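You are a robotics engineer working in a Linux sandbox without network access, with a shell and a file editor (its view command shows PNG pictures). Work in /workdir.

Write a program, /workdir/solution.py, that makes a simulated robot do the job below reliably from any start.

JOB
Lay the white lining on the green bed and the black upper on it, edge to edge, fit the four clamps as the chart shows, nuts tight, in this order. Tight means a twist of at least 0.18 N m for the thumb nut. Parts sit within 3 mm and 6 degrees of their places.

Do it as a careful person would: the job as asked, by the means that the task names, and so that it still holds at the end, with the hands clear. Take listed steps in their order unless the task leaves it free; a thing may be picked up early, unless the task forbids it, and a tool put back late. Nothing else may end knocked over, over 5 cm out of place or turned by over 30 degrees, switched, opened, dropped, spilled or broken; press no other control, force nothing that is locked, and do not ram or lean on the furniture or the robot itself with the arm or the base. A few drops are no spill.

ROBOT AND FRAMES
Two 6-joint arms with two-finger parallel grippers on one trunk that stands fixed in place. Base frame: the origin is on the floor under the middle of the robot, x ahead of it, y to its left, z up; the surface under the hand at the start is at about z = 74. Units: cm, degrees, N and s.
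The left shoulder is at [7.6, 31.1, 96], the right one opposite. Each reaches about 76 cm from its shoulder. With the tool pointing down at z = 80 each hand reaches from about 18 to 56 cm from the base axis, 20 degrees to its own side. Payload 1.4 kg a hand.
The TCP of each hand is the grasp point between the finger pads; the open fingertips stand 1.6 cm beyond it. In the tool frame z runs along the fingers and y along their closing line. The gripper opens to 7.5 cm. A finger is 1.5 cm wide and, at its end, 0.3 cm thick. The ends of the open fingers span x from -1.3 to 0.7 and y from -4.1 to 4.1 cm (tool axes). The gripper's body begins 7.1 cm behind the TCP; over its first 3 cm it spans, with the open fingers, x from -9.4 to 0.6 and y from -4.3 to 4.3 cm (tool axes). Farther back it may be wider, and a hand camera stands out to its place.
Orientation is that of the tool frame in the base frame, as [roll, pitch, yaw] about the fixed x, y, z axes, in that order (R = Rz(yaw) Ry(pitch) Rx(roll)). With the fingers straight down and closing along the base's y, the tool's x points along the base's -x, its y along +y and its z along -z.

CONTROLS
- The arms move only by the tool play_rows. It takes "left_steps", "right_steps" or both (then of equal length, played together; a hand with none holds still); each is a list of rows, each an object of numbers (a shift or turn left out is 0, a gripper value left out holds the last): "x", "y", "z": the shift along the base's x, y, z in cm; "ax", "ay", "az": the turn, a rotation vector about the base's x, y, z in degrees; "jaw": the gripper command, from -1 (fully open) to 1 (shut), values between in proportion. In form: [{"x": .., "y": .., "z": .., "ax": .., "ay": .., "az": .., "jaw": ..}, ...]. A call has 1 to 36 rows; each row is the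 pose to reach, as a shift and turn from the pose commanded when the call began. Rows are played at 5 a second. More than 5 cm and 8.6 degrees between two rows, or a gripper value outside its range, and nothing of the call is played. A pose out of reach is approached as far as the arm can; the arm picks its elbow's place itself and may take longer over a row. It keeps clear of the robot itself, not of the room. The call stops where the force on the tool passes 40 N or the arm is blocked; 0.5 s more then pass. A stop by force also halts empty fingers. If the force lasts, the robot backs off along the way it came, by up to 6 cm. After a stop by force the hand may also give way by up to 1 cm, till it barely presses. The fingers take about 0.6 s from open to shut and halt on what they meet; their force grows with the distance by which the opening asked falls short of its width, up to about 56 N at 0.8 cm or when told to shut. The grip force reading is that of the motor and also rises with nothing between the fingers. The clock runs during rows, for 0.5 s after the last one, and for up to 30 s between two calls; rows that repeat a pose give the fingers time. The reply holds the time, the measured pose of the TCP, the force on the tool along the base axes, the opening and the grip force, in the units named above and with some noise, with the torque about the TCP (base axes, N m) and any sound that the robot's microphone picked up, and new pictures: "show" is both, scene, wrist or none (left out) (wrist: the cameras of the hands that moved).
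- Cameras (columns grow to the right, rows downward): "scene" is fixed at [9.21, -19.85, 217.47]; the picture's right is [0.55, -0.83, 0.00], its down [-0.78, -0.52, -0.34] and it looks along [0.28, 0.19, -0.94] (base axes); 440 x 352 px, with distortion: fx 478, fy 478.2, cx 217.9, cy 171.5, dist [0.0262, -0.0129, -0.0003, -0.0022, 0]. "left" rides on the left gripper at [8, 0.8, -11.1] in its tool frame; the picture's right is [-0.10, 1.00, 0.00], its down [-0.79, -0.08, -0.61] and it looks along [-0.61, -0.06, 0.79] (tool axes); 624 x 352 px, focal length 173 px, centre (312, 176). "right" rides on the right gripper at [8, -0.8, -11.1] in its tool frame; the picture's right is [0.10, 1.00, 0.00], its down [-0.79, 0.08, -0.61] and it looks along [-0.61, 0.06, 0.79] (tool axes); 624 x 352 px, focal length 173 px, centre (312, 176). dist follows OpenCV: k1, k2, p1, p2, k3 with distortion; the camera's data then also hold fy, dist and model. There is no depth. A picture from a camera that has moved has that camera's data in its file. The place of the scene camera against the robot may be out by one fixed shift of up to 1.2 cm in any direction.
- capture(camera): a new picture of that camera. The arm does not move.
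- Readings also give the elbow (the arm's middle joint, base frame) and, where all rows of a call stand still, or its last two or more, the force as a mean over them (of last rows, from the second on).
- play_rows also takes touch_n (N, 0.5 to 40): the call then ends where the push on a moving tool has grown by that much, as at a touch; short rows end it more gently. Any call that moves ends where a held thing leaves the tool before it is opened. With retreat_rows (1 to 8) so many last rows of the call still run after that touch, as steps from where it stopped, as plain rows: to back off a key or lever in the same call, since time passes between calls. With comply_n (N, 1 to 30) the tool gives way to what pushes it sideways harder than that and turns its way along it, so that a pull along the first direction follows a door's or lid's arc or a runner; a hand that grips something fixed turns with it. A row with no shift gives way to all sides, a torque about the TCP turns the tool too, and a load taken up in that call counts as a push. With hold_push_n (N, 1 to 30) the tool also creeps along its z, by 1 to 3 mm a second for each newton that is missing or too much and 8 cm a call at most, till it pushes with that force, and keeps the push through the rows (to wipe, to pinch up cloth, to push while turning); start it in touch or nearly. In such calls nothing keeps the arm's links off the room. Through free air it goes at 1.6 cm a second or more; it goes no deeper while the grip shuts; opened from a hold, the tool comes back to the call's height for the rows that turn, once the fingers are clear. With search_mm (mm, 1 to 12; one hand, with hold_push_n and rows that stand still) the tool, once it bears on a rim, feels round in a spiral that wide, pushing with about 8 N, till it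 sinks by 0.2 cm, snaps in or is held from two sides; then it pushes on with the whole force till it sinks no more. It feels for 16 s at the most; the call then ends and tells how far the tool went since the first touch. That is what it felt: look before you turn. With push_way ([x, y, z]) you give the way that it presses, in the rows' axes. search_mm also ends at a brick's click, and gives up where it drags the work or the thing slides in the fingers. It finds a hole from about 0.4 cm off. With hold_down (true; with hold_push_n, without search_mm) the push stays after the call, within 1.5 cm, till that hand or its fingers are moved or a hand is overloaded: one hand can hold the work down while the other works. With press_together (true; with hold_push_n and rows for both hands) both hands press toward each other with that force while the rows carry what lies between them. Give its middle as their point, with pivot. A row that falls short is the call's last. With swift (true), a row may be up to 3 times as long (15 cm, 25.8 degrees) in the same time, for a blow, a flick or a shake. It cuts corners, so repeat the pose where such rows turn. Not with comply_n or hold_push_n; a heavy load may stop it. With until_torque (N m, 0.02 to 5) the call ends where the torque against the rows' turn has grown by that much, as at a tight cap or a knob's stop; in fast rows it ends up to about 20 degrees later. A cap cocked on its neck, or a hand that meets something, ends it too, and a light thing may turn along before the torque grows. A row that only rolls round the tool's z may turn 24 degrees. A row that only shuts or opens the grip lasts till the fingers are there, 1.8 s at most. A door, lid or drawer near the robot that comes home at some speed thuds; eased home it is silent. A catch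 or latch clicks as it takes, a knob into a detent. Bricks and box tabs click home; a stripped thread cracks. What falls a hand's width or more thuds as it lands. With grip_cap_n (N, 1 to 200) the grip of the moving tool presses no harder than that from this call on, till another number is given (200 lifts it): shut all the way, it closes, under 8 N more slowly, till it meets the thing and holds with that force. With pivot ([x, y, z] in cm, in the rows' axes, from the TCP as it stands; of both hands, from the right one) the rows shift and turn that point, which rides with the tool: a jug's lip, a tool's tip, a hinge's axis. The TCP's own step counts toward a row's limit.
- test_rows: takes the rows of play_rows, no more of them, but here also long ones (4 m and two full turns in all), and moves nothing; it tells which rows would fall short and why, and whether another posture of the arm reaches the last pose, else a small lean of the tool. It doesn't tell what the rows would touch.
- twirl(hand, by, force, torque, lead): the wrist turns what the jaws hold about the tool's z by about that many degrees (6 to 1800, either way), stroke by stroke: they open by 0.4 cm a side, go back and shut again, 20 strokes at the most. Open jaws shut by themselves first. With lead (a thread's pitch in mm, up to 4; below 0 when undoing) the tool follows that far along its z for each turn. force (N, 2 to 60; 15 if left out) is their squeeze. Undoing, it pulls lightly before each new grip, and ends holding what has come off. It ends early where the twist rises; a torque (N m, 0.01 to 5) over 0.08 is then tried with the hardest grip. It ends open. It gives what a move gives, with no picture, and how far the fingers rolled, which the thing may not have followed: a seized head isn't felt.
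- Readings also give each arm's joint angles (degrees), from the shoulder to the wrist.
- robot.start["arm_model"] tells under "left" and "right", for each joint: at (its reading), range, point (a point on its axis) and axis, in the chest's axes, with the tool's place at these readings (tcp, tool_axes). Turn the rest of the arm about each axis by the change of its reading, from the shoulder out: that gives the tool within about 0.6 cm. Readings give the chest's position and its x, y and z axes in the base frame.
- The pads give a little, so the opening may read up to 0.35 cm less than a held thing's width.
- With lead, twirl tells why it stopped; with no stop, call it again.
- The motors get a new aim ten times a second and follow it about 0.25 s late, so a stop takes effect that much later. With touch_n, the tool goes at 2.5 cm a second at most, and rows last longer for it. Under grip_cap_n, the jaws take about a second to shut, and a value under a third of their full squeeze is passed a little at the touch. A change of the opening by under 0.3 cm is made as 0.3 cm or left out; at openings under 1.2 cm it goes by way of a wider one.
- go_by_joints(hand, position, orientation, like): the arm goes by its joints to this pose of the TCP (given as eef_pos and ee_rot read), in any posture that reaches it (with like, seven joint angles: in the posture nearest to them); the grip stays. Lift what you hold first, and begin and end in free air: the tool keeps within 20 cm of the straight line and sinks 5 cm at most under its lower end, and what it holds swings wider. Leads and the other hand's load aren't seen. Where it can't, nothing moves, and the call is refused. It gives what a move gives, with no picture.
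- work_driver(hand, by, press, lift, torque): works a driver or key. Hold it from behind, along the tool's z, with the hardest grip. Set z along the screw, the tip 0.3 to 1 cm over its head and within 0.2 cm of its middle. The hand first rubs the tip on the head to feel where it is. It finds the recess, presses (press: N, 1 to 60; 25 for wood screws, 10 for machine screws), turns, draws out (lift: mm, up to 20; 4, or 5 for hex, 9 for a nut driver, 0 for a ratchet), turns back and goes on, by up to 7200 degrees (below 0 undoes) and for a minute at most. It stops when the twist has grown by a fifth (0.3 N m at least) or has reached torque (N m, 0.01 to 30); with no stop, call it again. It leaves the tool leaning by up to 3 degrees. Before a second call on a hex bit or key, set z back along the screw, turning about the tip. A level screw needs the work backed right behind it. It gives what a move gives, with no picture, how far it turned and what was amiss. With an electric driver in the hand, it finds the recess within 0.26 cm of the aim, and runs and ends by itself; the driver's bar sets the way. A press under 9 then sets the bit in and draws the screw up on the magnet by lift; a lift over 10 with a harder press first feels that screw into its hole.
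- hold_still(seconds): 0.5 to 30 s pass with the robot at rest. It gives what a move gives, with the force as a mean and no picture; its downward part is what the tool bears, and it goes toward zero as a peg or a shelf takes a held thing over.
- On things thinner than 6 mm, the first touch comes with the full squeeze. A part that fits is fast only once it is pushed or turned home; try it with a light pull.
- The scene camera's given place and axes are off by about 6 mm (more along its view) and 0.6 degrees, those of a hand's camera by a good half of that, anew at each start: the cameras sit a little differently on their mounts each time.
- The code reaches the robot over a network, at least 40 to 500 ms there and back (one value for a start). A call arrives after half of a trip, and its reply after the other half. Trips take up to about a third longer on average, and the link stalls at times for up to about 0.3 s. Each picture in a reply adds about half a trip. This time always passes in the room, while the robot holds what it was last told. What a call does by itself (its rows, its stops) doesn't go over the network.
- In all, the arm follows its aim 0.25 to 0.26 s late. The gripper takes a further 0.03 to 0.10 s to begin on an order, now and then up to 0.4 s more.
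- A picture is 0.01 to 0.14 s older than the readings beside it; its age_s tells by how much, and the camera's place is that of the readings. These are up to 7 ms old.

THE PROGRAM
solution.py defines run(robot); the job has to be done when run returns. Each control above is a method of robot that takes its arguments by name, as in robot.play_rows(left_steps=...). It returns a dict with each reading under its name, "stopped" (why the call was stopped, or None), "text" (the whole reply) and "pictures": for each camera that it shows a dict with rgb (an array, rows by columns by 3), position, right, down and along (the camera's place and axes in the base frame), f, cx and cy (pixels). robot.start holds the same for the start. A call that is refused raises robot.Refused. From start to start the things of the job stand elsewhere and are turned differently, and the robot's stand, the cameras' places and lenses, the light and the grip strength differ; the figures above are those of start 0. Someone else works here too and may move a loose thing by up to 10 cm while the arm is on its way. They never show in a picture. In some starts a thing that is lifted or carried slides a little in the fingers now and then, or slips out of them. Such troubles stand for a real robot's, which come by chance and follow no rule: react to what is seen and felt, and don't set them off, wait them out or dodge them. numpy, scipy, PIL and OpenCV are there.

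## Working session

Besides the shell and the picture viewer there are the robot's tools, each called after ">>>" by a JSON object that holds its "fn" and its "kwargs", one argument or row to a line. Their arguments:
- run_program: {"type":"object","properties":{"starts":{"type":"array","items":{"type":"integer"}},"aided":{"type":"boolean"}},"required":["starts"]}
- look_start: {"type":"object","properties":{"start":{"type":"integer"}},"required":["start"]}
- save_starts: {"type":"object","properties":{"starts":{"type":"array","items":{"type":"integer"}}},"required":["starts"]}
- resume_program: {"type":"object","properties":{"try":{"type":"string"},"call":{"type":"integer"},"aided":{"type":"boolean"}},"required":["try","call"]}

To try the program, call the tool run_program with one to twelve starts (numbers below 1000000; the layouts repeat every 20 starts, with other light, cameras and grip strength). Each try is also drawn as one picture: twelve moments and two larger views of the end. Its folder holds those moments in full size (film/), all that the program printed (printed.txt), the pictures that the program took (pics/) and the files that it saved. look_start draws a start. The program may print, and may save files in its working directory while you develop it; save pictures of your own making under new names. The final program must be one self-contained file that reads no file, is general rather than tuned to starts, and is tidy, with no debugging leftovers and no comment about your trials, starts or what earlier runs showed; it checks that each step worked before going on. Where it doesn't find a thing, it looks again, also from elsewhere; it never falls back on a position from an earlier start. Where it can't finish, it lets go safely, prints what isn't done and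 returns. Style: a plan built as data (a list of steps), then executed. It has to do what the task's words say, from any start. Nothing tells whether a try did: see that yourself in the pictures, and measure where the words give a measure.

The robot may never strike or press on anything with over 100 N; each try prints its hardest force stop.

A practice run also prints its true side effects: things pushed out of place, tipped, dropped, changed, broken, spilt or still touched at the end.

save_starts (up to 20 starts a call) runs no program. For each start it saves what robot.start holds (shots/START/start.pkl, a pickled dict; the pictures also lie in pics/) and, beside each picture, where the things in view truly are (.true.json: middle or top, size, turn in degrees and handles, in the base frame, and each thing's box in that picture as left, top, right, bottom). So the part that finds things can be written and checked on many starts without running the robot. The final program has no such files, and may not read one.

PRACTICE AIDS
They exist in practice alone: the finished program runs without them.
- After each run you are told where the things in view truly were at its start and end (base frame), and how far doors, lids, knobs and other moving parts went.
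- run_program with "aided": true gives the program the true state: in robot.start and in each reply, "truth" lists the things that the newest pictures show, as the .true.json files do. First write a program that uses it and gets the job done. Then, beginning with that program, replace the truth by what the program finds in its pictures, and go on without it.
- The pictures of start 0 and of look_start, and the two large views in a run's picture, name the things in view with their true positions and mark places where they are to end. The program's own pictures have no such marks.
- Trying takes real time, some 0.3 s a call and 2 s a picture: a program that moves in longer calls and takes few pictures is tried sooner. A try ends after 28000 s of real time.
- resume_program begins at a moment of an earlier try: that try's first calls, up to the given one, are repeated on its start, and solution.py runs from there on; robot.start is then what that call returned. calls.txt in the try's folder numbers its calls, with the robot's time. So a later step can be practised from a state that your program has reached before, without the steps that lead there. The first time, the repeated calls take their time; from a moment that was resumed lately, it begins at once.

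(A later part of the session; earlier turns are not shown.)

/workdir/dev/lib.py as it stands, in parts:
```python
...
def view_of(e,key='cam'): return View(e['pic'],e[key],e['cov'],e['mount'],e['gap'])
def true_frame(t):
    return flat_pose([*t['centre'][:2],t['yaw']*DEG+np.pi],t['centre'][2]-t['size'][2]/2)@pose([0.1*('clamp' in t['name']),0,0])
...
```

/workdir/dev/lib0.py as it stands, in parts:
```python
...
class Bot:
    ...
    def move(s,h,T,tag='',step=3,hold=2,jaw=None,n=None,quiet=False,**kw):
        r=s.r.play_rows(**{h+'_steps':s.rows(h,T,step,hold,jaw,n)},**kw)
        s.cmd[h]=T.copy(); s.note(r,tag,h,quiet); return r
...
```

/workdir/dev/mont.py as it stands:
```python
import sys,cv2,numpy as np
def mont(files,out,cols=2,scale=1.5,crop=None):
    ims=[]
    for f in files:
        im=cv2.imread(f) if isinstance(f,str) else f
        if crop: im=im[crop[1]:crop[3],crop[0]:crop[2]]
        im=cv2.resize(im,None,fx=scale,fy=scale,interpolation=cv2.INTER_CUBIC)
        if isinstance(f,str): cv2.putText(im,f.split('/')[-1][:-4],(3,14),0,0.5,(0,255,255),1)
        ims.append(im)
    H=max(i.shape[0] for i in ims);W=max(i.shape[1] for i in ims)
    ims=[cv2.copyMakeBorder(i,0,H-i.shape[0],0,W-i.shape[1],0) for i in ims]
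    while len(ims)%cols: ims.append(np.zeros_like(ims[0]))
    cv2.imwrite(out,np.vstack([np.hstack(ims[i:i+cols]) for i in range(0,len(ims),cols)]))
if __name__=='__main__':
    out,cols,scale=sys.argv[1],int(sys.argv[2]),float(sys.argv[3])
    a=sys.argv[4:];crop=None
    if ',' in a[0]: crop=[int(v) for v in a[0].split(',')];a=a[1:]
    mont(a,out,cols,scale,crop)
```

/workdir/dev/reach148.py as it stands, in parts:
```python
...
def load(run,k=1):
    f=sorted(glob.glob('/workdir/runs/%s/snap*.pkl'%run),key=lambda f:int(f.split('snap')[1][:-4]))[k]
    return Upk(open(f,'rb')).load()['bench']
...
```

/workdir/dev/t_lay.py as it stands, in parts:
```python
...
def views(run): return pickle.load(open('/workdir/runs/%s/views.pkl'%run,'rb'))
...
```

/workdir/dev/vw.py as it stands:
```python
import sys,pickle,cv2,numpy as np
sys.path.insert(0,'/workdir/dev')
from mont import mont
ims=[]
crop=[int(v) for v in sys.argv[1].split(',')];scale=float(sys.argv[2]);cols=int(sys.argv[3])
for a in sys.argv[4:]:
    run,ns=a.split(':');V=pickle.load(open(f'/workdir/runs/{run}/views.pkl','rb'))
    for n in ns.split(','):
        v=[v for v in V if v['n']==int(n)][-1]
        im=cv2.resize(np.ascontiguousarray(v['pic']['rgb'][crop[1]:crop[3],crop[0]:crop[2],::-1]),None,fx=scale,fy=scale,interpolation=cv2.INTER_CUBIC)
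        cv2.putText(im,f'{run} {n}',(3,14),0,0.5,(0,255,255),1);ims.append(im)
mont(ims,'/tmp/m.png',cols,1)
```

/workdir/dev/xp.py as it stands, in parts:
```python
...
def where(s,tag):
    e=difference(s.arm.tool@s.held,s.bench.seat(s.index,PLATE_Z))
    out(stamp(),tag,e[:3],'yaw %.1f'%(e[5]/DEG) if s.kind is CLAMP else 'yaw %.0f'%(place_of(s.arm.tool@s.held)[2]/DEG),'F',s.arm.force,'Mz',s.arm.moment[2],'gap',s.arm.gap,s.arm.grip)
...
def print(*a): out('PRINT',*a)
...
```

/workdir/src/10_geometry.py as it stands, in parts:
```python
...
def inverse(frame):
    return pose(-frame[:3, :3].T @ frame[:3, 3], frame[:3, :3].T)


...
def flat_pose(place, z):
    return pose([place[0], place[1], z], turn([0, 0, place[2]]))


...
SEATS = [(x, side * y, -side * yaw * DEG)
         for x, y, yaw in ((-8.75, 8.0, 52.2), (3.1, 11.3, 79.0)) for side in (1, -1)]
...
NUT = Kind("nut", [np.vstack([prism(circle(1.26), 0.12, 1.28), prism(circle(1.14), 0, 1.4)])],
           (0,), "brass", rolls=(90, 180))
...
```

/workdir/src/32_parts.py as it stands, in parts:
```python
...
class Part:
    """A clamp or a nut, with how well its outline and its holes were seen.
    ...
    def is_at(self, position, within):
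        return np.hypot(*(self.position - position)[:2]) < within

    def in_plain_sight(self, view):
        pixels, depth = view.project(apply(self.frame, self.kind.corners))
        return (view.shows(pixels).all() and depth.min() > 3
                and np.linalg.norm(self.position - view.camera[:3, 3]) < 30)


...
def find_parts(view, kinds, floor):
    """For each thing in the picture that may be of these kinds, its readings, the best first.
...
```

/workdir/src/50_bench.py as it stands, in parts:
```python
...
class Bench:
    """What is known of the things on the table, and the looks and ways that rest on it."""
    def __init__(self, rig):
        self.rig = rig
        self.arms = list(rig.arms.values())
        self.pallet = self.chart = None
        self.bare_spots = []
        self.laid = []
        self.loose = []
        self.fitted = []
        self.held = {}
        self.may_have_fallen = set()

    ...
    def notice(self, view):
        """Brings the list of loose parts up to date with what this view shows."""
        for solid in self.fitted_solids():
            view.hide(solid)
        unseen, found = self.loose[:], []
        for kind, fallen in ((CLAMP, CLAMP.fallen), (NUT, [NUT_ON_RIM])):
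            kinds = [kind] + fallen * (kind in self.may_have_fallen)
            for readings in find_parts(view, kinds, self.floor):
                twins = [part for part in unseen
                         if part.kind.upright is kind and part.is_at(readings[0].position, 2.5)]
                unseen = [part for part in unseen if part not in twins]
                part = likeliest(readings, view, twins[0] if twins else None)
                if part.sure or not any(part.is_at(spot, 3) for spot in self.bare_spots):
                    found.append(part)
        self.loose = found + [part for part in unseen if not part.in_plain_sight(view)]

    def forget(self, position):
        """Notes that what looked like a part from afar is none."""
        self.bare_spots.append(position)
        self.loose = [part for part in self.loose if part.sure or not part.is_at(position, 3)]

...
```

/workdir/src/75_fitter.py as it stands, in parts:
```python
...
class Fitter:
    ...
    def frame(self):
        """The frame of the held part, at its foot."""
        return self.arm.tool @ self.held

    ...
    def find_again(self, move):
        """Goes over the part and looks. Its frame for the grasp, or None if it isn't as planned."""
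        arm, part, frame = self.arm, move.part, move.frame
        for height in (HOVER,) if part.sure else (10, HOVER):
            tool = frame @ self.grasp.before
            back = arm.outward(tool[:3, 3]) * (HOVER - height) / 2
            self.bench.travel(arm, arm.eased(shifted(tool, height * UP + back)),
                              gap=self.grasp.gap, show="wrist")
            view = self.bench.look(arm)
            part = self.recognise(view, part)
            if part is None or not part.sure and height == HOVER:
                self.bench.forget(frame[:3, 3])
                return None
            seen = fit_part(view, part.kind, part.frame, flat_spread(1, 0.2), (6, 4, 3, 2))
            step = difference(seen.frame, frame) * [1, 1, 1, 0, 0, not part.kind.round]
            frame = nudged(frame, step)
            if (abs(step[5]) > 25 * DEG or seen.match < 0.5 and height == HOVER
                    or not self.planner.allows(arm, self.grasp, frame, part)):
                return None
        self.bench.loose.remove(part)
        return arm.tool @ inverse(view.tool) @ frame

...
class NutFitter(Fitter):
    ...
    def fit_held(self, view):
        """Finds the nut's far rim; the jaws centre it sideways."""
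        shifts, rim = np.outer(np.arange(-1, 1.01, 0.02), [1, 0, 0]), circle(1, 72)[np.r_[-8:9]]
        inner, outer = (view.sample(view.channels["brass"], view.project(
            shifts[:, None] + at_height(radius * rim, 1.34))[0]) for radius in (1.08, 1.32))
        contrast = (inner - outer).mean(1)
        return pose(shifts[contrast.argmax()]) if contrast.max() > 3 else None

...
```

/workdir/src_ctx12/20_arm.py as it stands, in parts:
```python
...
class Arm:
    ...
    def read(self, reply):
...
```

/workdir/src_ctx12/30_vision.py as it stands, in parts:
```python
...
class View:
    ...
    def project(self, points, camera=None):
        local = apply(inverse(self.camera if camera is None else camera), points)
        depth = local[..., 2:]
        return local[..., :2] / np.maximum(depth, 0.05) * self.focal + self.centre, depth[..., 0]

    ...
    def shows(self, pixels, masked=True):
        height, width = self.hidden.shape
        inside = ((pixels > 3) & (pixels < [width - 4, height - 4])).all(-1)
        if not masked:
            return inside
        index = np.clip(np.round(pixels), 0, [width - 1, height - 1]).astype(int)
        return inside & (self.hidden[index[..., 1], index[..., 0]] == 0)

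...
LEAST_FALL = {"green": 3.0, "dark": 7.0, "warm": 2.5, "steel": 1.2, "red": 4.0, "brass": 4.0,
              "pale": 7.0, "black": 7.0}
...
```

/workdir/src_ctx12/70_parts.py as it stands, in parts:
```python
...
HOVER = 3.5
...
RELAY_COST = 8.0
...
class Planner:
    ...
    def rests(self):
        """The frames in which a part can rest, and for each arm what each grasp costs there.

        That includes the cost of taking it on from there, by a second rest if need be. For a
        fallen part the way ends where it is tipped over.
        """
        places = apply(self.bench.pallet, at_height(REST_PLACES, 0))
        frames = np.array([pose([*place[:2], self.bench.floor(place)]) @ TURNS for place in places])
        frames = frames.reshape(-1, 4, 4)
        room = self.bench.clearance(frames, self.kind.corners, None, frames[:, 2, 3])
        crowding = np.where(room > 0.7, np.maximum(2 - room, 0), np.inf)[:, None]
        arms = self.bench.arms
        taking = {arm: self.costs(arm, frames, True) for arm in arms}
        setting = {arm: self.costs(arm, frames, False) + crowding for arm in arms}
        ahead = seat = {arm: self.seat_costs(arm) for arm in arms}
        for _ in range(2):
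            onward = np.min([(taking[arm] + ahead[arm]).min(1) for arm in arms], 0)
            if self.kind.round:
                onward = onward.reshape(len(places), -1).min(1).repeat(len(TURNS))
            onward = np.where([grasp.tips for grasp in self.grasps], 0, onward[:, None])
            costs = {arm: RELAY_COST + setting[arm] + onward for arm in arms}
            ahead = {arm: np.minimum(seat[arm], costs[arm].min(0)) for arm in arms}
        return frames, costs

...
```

```bash
cd /workdir; cat src/40_motion.py; cat src/90_plan.py; python3 - <<'E'
import pickle
V=pickle.load(open('/workdir/runs/'+sorted(__import__('os').listdir('/workdir/runs'))[-15]+'/views.pkl','rb'))
print(len(V));e=V[-1];print(e.keys());print([t for t in e['truth'] if 'nut' in t['name']][:1])
E
ls -d runs/07*/ | tr '\n' ' '
```

```text
# ---------------------------------------------------------------- motion

MOST_ROWS = 36
WRIST, LEVEL_WRIST = [3, 4, 5], [0, 3, 5]


class Trouble(Exception):
    """A step can't be carried out."""


def jaw_for(gap):
    return float(np.clip(1 - 2 * gap / FULL_GAP, -1, 1))


def row_to(aim, start, gap):
    step = difference(aim, start) / np.r_[1, 1, 1, DEG, DEG, DEG]
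    row = dict(zip(("x", "y", "z", "ax", "ay", "az"), map(float, step)))
    return row if gap is None else dict(row, jaw=jaw_for(gap))


def between(first, last, stride, swing=7 * DEG):
    """Poses on the straight way from first (left out) to last."""
    step = difference(last, first)
    count = int(np.ceil(max(np.linalg.norm(step[:3]) / stride,
                            np.linalg.norm(step[3:]) / swing, 1)))
    return [nudged(first, step * (k + 1) / count) for k in range(count)]


class Rig:
    """Both arms, moved in true poses."""

    def __init__(self, robot):
        self.robot = robot
        self.arms = {side: Arm(robot.start, side) for side in SIDES}
        self.reply = robot.start

    def read(self, reply):
        self.reply = reply
        for arm in self.arms.values():
            arm.read(reply)

    def play(self, tracks, gap=None, hold=0, show="none", **options):
        """Plays for each arm a list of aims, as its motors read them. True if all were reached."""
        length = max(len(aims) for aims in tracks.values()) + hold
        tracks = {arm: aims + aims[-1:] * (length - len(aims)) for arm, aims in tracks.items()}
        for first in range(0, length, MOST_ROWS):
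            for arm, aims in tracks.items():
                options[arm.side + "_steps"] = [
                    row_to(aim, arm.aim, gap) for aim in aims[first:first + MOST_ROWS]]
                arm.aim = aims[:first + MOST_ROWS][-1]
            last = first + MOST_ROWS >= length
            reply = self.robot.play_rows(show=show if last else "none", **options)
            self.read(reply)
            short = re.search(r"out of reach.*?row (\d+)", reply["text"])
            if short or reply["stopped"]:
                for arm, aims in tracks.items():
                    arm.lose_aim(reply, None if reply["stopped"]
                                 else aims[first + int(short[1]) - 1])
                return False
            if "hold_push_n" in options:
                for arm in tracks:
                    arm.follow_push(options["hold_push_n"])
        return True

    def route(self, arm, goals, stride, swift=False):
        """Aims that lead through the goals on straight lines, each ahead by its joints' lag.

        Also gives how far each joint runs after its last reversal.
        """
        joints, lag, last = arm.joints, arm.lag, arm.tool
        aims, runs = [arm.aim], np.zeros(6)
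        for goal in goals:
            for tool in between(last, goal, stride, (22 if swift else 7) * DEG):
                ahead, reached = arm.solve(tool, joints)
                if not reached or arm.margin(ahead) < DEG:
                    raise Trouble("the %s arm can't reach %s" % (arm.side, tool[:3, 3].round()))
                step = ahead - joints
                runs = np.where(runs * step > 0, runs + step, step)
                wanted = np.sign(step) * arm.friction(ahead)
                stuck = (np.abs(runs) < 0.6 * DEG) & (lag * wanted > wanted ** 2)
                share = np.clip(np.abs(runs) / (0.12 * DEG), 0, 1) * ~stuck
                lag = lag + share * (wanted - lag)
                joints = ahead
                aim = arm.chain(joints + lag)[0]
                aims += between(aims[-1], aim, 4.9, (25 if swift else 8.4) * DEG)
            last = goal
        return aims[1:], runs

    def go_both(self, goals, stride=3.5, pressing=False, hold=1, **options):
        routes = {arm: self.route(arm, poses, stride, options.get("swift", False))
                  for arm, poses in goals.items()}
        arrived = self.play({arm: aims for arm, (aims, _) in routes.items()}, hold=hold, **options)
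        if arrived and not pressing:
            for arm, (_, runs) in routes.items():
                arm.infer_aim(runs)
        return arrived

    def go(self, arm, *goals, **options):
        return self.go_both({arm: goals}, **options)

    def trim(self, arm, goal, held=np.eye(4), joints=WRIST, within=0.07, tries=5, **options):
        """Sets a frame on the hand over its goal with three light joints; the rest stay stuck."""
        for attempt in range(tries + 1):
            tool, points, axes = arm.true_chain(arm.joints, arm.play)
            frame = tool @ held
            miss = difference(goal, frame)[[0, 1, 5]]
            if np.hypot(*miss[:2]) < within and abs(miss[2]) < within / 9:
                return True
            if attempt == tries:
                return False
            slopes = np.hstack([cross(axes, frame[:3, 3] - points), axes])[:, [0, 1, 5]]
            step = np.zeros(6)
            step[joints] = np.linalg.solve(slopes[joints].T, miss)
            step *= np.linalg.norm(slopes * [1, 1, 9], axis=1) * np.abs(step) > 0.6 * within
            way = np.sign(step)
            slack = np.maximum(arm.friction(arm.joints) - way * arm.lag, 0)
            aim = arm.chain(arm.joints + arm.lag + step + way * slack)[0]
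            self.play({arm: between(arm.aim, aim, 0.6)}, **options)

    def tap(self, arm, goal, held):
        """Lifts a frame on the hand a little and sets it down on its goal, as finely as can be.

        The shoulder alone lifts and lowers it, so its way is known. Meanwhile the wrist's joints
        run up to their angles, always from the same side, so their friction is always the same.
        """
        tool, points, axes = arm.true_chain(arm.joints, arm.play)
        frame = tool @ held
        slopes = np.hstack([cross(axes, frame[:3, 3] - points), axes])[:, [0, 1, 2, 5]]
        joints, friction = arm.joints.copy(), arm.friction(arm.joints)
        joints[[1] + WRIST] += np.linalg.solve(slopes[[1] + WRIST].T,
                                               difference(goal, frame)[[0, 1, 2, 5]])
        lever = -slopes[1, 2]
        up = -friction[1] - 0.4 * DEG - 0.4 / lever
        down = friction[1] + max(0.5 / lever, 0.75 * DEG)
        joints[WRIST] += friction[WRIST]
        aims = [np.r_[arm.joints[0], joints[1] + up, arm.joints[2:]]]
        for shoulder, wrist in ((up, -2.4), (up, -2.4), (up, -1.2), (up, 0), (0, 0),
                                (down / 2, 0), (down, 0)):
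            aims.append(joints + np.r_[0, shoulder, 0, [wrist * DEG] * 3])
        self.play({arm: [arm.chain(aim)[0] for aim in aims]}, swift=True)

    def press(self, arm, goal, force, stride=0.6, **options):
        """Lowers the hand onto something at the goal, and makes its joints push straight down."""
        aims = self.route(arm, [shifted(goal, -0.25 * UP)], stride)[0]
        joints = arm.solve(aims[-1], arm.joints, arm.chain)[0]
        tool, points, axes = arm.chain(joints)
        levers = cross(axes, (tool @ FINGERTIPS)[:3, 3] - points) @ UP
        aims += between(tool, arm.chain(joints - force * levers / JOINT_STIFFNESS)[0], stride)
        return self.play({arm: aims}, hold=1, **options)

    def stay(self, arm, **options):
        return self.play({arm: [arm.aim]}, **options)

    def relax(self, arm, gap=None):
        """Takes back the push of a hand that leans on something; then its fingers may open."""
        self.play({arm: between(arm.aim, arm.read_pose, 0.7)})
        if gap is not None:
            self.stay(arm, hold=1, gap=gap)

    def open_slowly(self, arm, gap, rows):
        steps = [{"jaw": jaw_for(part)} for part in np.linspace(arm.gap, gap, rows + 1)[1:]]
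        self.read(self.robot.play_rows(**{arm.side + "_steps": steps}))

    def view(self, arm):
        picture = self.reply["pictures"].get(arm.side)
        if picture is None:
            picture = self.robot.capture(camera=arm.side)["pictures"][arm.side]
        return View(picture, *arm.expected_camera(), arm.true_mount, arm.gap)

    def see_fingers(self, arm, view):
        """Learns from the fingers in this view where the camera sits on the hand."""
        world = view.camera, view.covariance
        view.camera, view.covariance = arm.true_mount, arm.covariance[MOUNT, MOUNT]
        fingers = Body(np.eye(4), finger_outline(arm.gap), "dark", masked=False)
        reaches = (3, 2.5) if arm.finger_sightings else (12, 8, 4, 2.5)
        mount, information = fit(view, [fingers], reaches)
        view.camera, view.covariance = world
        if fingers.match > 0.7:
            floor = np.diag([0.04 ** 2] * 3 + [(0.3 * DEG) ** 2] * 3)
            weight = information @ np.linalg.inv(np.eye(6) + floor @ information)
            arm.finger_sightings.append((mount, weight))
            arm.calibrate()


# ---------------------------------------------------------------- the plan

SEAT_NAMES = ("toe left", "toe right", "heel left", "heel right")
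SEAT_ORDER = (2, 3, 0, 1)


def lay(bench, cloth):
    Layer(bench, cloth).run()


def fit_on_stud(bench, fitter, index):
    fitter(bench, index).run()


PLAN = [
    ("find the pallet", Bench.find_pallet),
    ("find the chart", Bench.find_chart),
    *(("calibrate the %s arm" % side, Bench.calibrate, side) for side in SIDES),
    *(("lay the %s" % cloth.name, lay, cloth) for cloth in (LINING, UPPER)),
    ("find the clamps and nuts", Bench.search, 0),
    *(("fit the %s %s" % (SEAT_NAMES[index], fitter.kind.name), fit_on_stud, fitter, index)
      for fitter in (ClampFitter, NutFitter) for index in SEAT_ORDER),
    ("take the hands clear", Bench.stand_clear),
]


def run(robot):
    bench = Bench(Rig(robot))
    for number, (name, action, *arguments) in enumerate(PLAN):
        try:
            action(bench, *arguments)
        except (Trouble, robot.Refused) as trouble:
            print("Giving up, as %s." % trouble)
            print("Not done: %s." % "; ".join(step[0] for step in PLAN[number:]))
            bench.stand_clear()
            return
        print("Done: %s." % name)
47
dict_keys(['n', 'side', 'pic', 'prior', 'cov', 'cam', 'mount', 'gap', 'truth', 'P', 'pallet', 'joints', 'play', 'errors'])
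[{'name': 'thumb nut', 'centre': [55.9, -41.1, 74.7], 'size': [2.6, 2.5, 1.4], 'yaw': 1.0, 'tilt': 0, 'foot_top_z': [74.0, 75.4]}]
runs/070_start101/ runs/071_start121/ runs/071_start124/ runs/071_start126/ runs/071_start127/ runs/072_start121/ runs/073_start121/ runs/074_start120/ runs/074_start122/ runs/074_start123/ runs/074_start125/ runs/074_start129/ runs/074_start132/ runs/074_start133/ runs/074_start134/ runs/074_start137/ runs/074_start139/ runs/075_start101/ runs/075_start106/ runs/075_start107/ runs/075_start108/ runs/075_start110/ runs/075_start111/ runs/075_start113/ runs/075_start122/ runs/075_start123/ runs/075_start134/ runs/075_start137/ runs/075_start139/ runs/076_start103/ runs/076_start113/ runs/076_start120/ runs/076_start125/ runs/076_start133/ runs/076_start139/ runs/077_start141/ runs/077_start142/ runs/077_start143/ runs/077_start144/ runs/077_start146/ runs/077_start148/ runs/077_start151/ runs/077_start152/ runs/077_start155/ runs/077_start159/ runs/078_start200/ runs/078_start201/ runs/078_start202/ runs/078_start203/ runs/078_start204/ runs/078_start205/ runs/078_start206/ runs/078_start207/ runs/078_start208/ runs/078_start209/ 
```

```bash
cd /workdir; cat > dev/t_dark.py <<'E'
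exec(open('/workdir/dev/lib.py').read())
import random,os
kind=eval(sys.argv[1]);name='thumb nut' if kind is NUT else 'finger clamp'
cache='/tmp/cases_%s.pkl'%sys.argv[1]
if not os.path.exists(cache):
    cases=[]
    for f in sorted(glob.glob('/workdir/runs/0[5-7]*/views.pkl')):
        try: V=pickle.load(open(f,'rb'))
        except Exception: continue
        if not isinstance(V,list): continue
        mine=[]
        for e in V:
            if e.get('pallet') is None or not np.any(e['P']): continue
            W=e['pallet']@inverse(flat_pose(e['P'],0))
            ts=[t for t in e['truth'] if name in t['name']]
            fr=[W@true_frame(t) for t in ts]
            loose=[F for F,t in zip(fr,ts) if F[2,3]<75.0 and t['tilt']<10 and np.min([np.linalg.norm((e['pallet']@flat_pose(s,0))[:2,3]-F[:2,3]) for s in SEATS])>2]
            near=[F for F in loose if np.linalg.norm(F[:3,3]-e['cam'][:3,3])<21]
            if near: mine.append((f.split('/')[-2],e,fr,loose))
        random.seed(1);random.shuffle(mine);cases+=mine[:4]
    pickle.dump(cases,open(cache,'wb'))
cases=pickle.load(open(cache,'rb'));print(len(cases))
def floor_of(e):
    b=Bench.__new__(Bench);b.pallet=e['pallet'];return b.floor
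def trial(gain,verbose=False):
    c=dict(sure=0,unsure=0,missed=0,false_sure=0,false=0);err=[]
    for run,e,fr,loose in cases:
        e=dict(e,pic=dict(e['pic'],rgb=np.round(e['pic']['rgb']*gain)));v=view_of(e)
        th=[t[0] for t in find_parts(v,[kind],floor_of(e))]
        for F in loose:
            if np.linalg.norm(F[:3,3]-e['cam'][:3,3])<21 and Part(kind,F).in_plain_sight(v):
                p=[p for p in th if p.is_at(F[:3,3],2)]
                k='missed' if not p else 'sure' if p[0].sure else 'unsure';c[k]+=1
                if p: err.append(np.linalg.norm((p[0].position-F[:3,3])[:2]))
                if verbose and k!='sure': print('  ',run,e['n'],k,p and (round(p[0].match,2),round(p[0].holes,2)),v.project(F[:3,3])[0])
        for p in th:
            if not any(p.is_at(F[:3,3],2.5) for F in fr):
                c['false_sure' if p.sure else 'false']+=1
                if verbose and p.sure: print('   FALSE',run,e['n'],p.position,v.project(p.position)[0])
    return c,np.round(np.percentile(err,[50,90]),2)
if __name__=='__main__':
    for lf in map(float,sys.argv[2].split(',')):
        LEAST_FALL[kind.channel]=lf
        for gain in (1,0.5): print(lf,gain,*trial(gain),flush=True)
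E
(timeout 550 python3 dev/t_dark.py NUT 4,2.5,1.5 > /tmp/nut.txt 2>&1 &  timeout 550 python3 dev/t_dark.py CLAMP 4,2.5 > /tmp/clamp.txt 2>&1; wait); cat /tmp/nut.txt /tmp/clamp.txt
```

```text
192
4.0 1 {'sure': 62, 'unsure': 0, 'missed': 15, 'false_sure': 1, 'false': 18} [0.14 0.28]
4.0 0.5 {'sure': 55, 'unsure': 5, 'missed': 17, 'false_sure': 0, 'false': 12} [0.14 0.28]
2.5 1 {'sure': 62, 'unsure': 0, 'missed': 15, 'false_sure': 1, 'false': 22} [0.14 0.28]
2.5 0.5 {'sure': 61, 'unsure': 1, 'missed': 15, 'false_sure': 0, 'false': 17} [0.14 0.27]
1.5 1 {'sure': 62, 'unsure': 0, 'missed': 15, 'false_sure': 1, 'false': 24} [0.14 0.28]
1.5 0.5 {'sure': 62, 'unsure': 0, 'missed': 15, 'false_sure': 0, 'false': 20} [0.14 0.27]
177
4.0 1 {'sure': 87, 'unsure': 3, 'missed': 5, 'false_sure': 0, 'false': 23} [0.13 0.28]
4.0 0.5 {'sure': 84, 'unsure': 6, 'missed': 5, 'false_sure': 0, 'false': 13} [0.13 0.28]
2.5 1 {'sure': 87, 'unsure': 3, 'missed': 5, 'false_sure': 0, 'false': 21} [0.13 0.28]
2.5 0.5 {'sure': 88, 'unsure': 2, 'missed': 5, 'false_sure': 0, 'false': 17} [0.13 0.27]
```

```bash
cd /workdir; cat > /tmp/tv.py <<'E'
import sys
__name__='x'
exec(open('/workdir/dev/t_dark.py').read())
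LEAST_FALL[kind.channel]=2
print(trial(1,True))
E
python3 /tmp/tv.py NUT; python3 /tmp/tv.py CLAMP; grep -n '"brass"\|"red"' src/*.py
```

```text
192
   059_start16 32 missed [] [396.31 182.79]
   059_start16 41 missed [] [385.63 167.74]
   059_start16 49 missed [] [398.05 176.06]
   059_start16 21 missed [] [343.7  132.57]
   059_start19 75 missed [] [215.98 181.08]
   059_start19 63 missed [] [184.94 185.15]
   059_start4 56 missed [] [182.55 174.88]
   059_start4 46 missed [] [236.11  53.69]
   059_start5 41 missed [] [404.76 185.98]
   059_start5 57 missed [] [198.96 142.68]
   059_start5 57 missed [] [218.13  67.73]
   059_start5 54 missed [] [264.25 117.77]
   059_start5 54 missed [] [289.52  63.13]
   059_start5 32 missed [] [219.43 142.53]
   059_start5 32 missed [] [243.57  67.78]
   FALSE 068_start110 436 [24.47 17.28 74.77] [427.56 244.43]
({'sure': 62, 'unsure': 0, 'missed': 15, 'false_sure': 1, 'false': 23}, array([0.14, 0.28]))
177
   053_start1 171 missed [] [303.14  97.78]
   056_start1 173 unsure (np.float64(0.69), np.float32(0.59)) [306.55 116.05]
   058_start2 247 missed [] [306.07 129.12]
   058_start9 200 missed [] [297.12 113.82]
   061_start19 12 unsure (np.float64(0.61), np.float32(0.75)) [510.42 152.92]
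   068_start108 276 missed [] [225.14 132.82]
   071_start121 58 unsure (np.float64(0.59), np.float32(0.76)) [316.21 137.25]
   071_start124 85 missed [] [313.27 127.77]
({'sure': 87, 'unsure': 3, 'missed': 5, 'false_sure': 0, 'false': 23}, array([0.13, 0.28]))
src/10_geometry.py:233:             (0, -PIN_BEHIND_STUD), "red", rolls=(90, -90, 180))
src/10_geometry.py:235:           (0,), "brass", rolls=(90, 180))
src/30_vision.py:30:            "red": red - (green + blue) / 2,
src/30_vision.py:31:            "brass": np.minimum(red, green) - blue,
src/30_vision.py:98:LEAST_FALL = {"green": 3.0, "dark": 7.0, "warm": 2.5, "steel": 1.2, "red": 4.0, "brass": 4.0,
src/75_fitter.py:306:        inner, outer = (view.sample(view.channels["brass"], view.project(
```

```bash
cd /workdir; python3 dev/vw.py 150,30,470,260 1 4 059_start5:32,54 059_start16:21 068_start110:436 053_start1:171 058_start2:247 068_start108:276 071_start124:85
```

```text
(no output)
```

View /tmp/m.png

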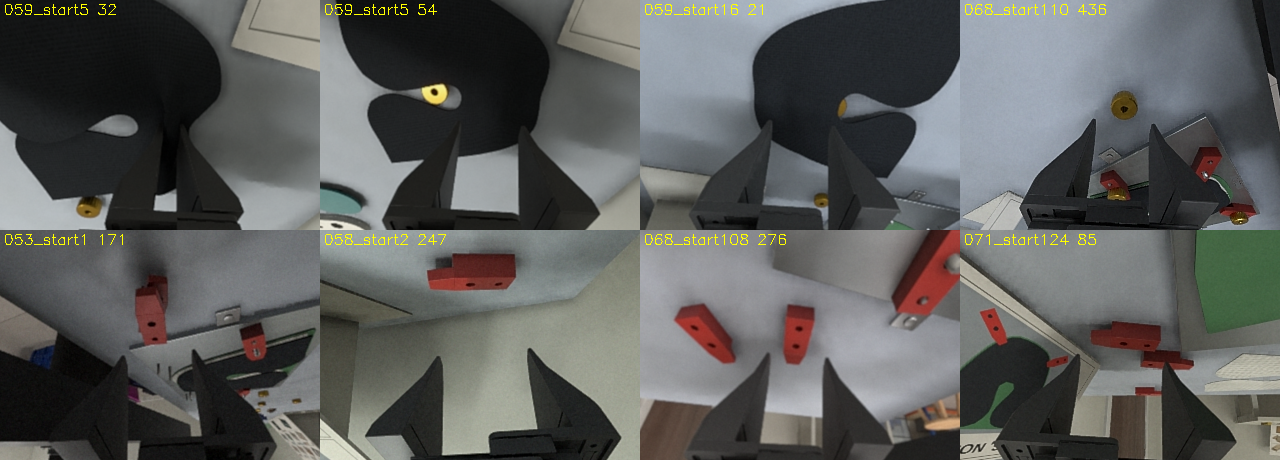

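```bash
cd /workdir; cp -r src src_ctx13; python3 - <<'E'
import re
def sub(f,a,b):
    s=open(f).read();assert s.count(a)==1,(f,a,s.count(a));open(f,'w').write(s.replace(a,b))
sub('src/30_vision.py','"red": 4.0, "brass": 4.0,','"red": 2.5, "brass": 1.5,')
sub('src/75_fitter.py','if contrast.max() > 3 else None','if contrast.max() > 2 else None')
sub('src/50_bench.py','''        self.bare_spots = []
        self.laid = []
''','''        self.bare_spots = []
        self.shunned_spots = []
        self.laid = []
''')
sub('src/50_bench.py','''        """Brings the list of loose parts up to date with what this view shows."""
''','''        """Brings the list of loose parts up to date with what this view shows.

        A sure part that the view misses is kept, but in doubt.
        """
''')
sub('src/50_bench.py','''        self.loose = found + [part for part in unseen if not part.in_plain_sight(view)]
''','''        missed = [part for part in unseen if part.in_plain_sight(view)]
        self.loose = found + [part for part in unseen if part.sure or part not in missed]
        for part in missed:
            part.match = 0
''')
sub('src/50_bench.py','''        """Notes that what looked like a part from afar is none."""
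        self.bare_spots.append(position)
''','''        """Notes that what looked like a part is none. Something may lie there all the same."""
        self.bare_spots.append(position)
        self.shunned_spots.append(position)
''')
sub('src/75_fitter.py','''        arm, part, frame = self.arm, move.part, move.frame
        for height in (HOVER,) if part.sure else (10, HOVER):
''','''        arm, part, frame, doubted = self.arm, move.part, move.frame, not move.part.sure
        for height in (10, HOVER) if doubted else (HOVER,):
''')
sub('src/75_fitter.py','''                self.bench.forget(frame[:3, 3])
                return None
''','''                if doubted:
                    self.bench.forget(frame[:3, 3])
                return None
''')
sub('src/70_parts.py','''        crowding = np.where(room > 0.7, np.maximum(2 - room, 0), np.inf)[:, None]
''','''        crowding = np.where(room > 0.7, np.maximum(2 - room, 0), np.inf)[:, None]
        for spot in self.bench.shunned_spots:
            crowding[np.linalg.norm(frames[:, :2, 3] - spot[:2], axis=1) < 4] += 4 * RELAY_COST
''')
E
python3 build.py && python3 -c "import solution" && awk 'length>100' solution.py | head; grep -n "rests\|REST_PLACES\|\.loose\|notice" src/60_cloth.py
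```

```text
(no output)
```

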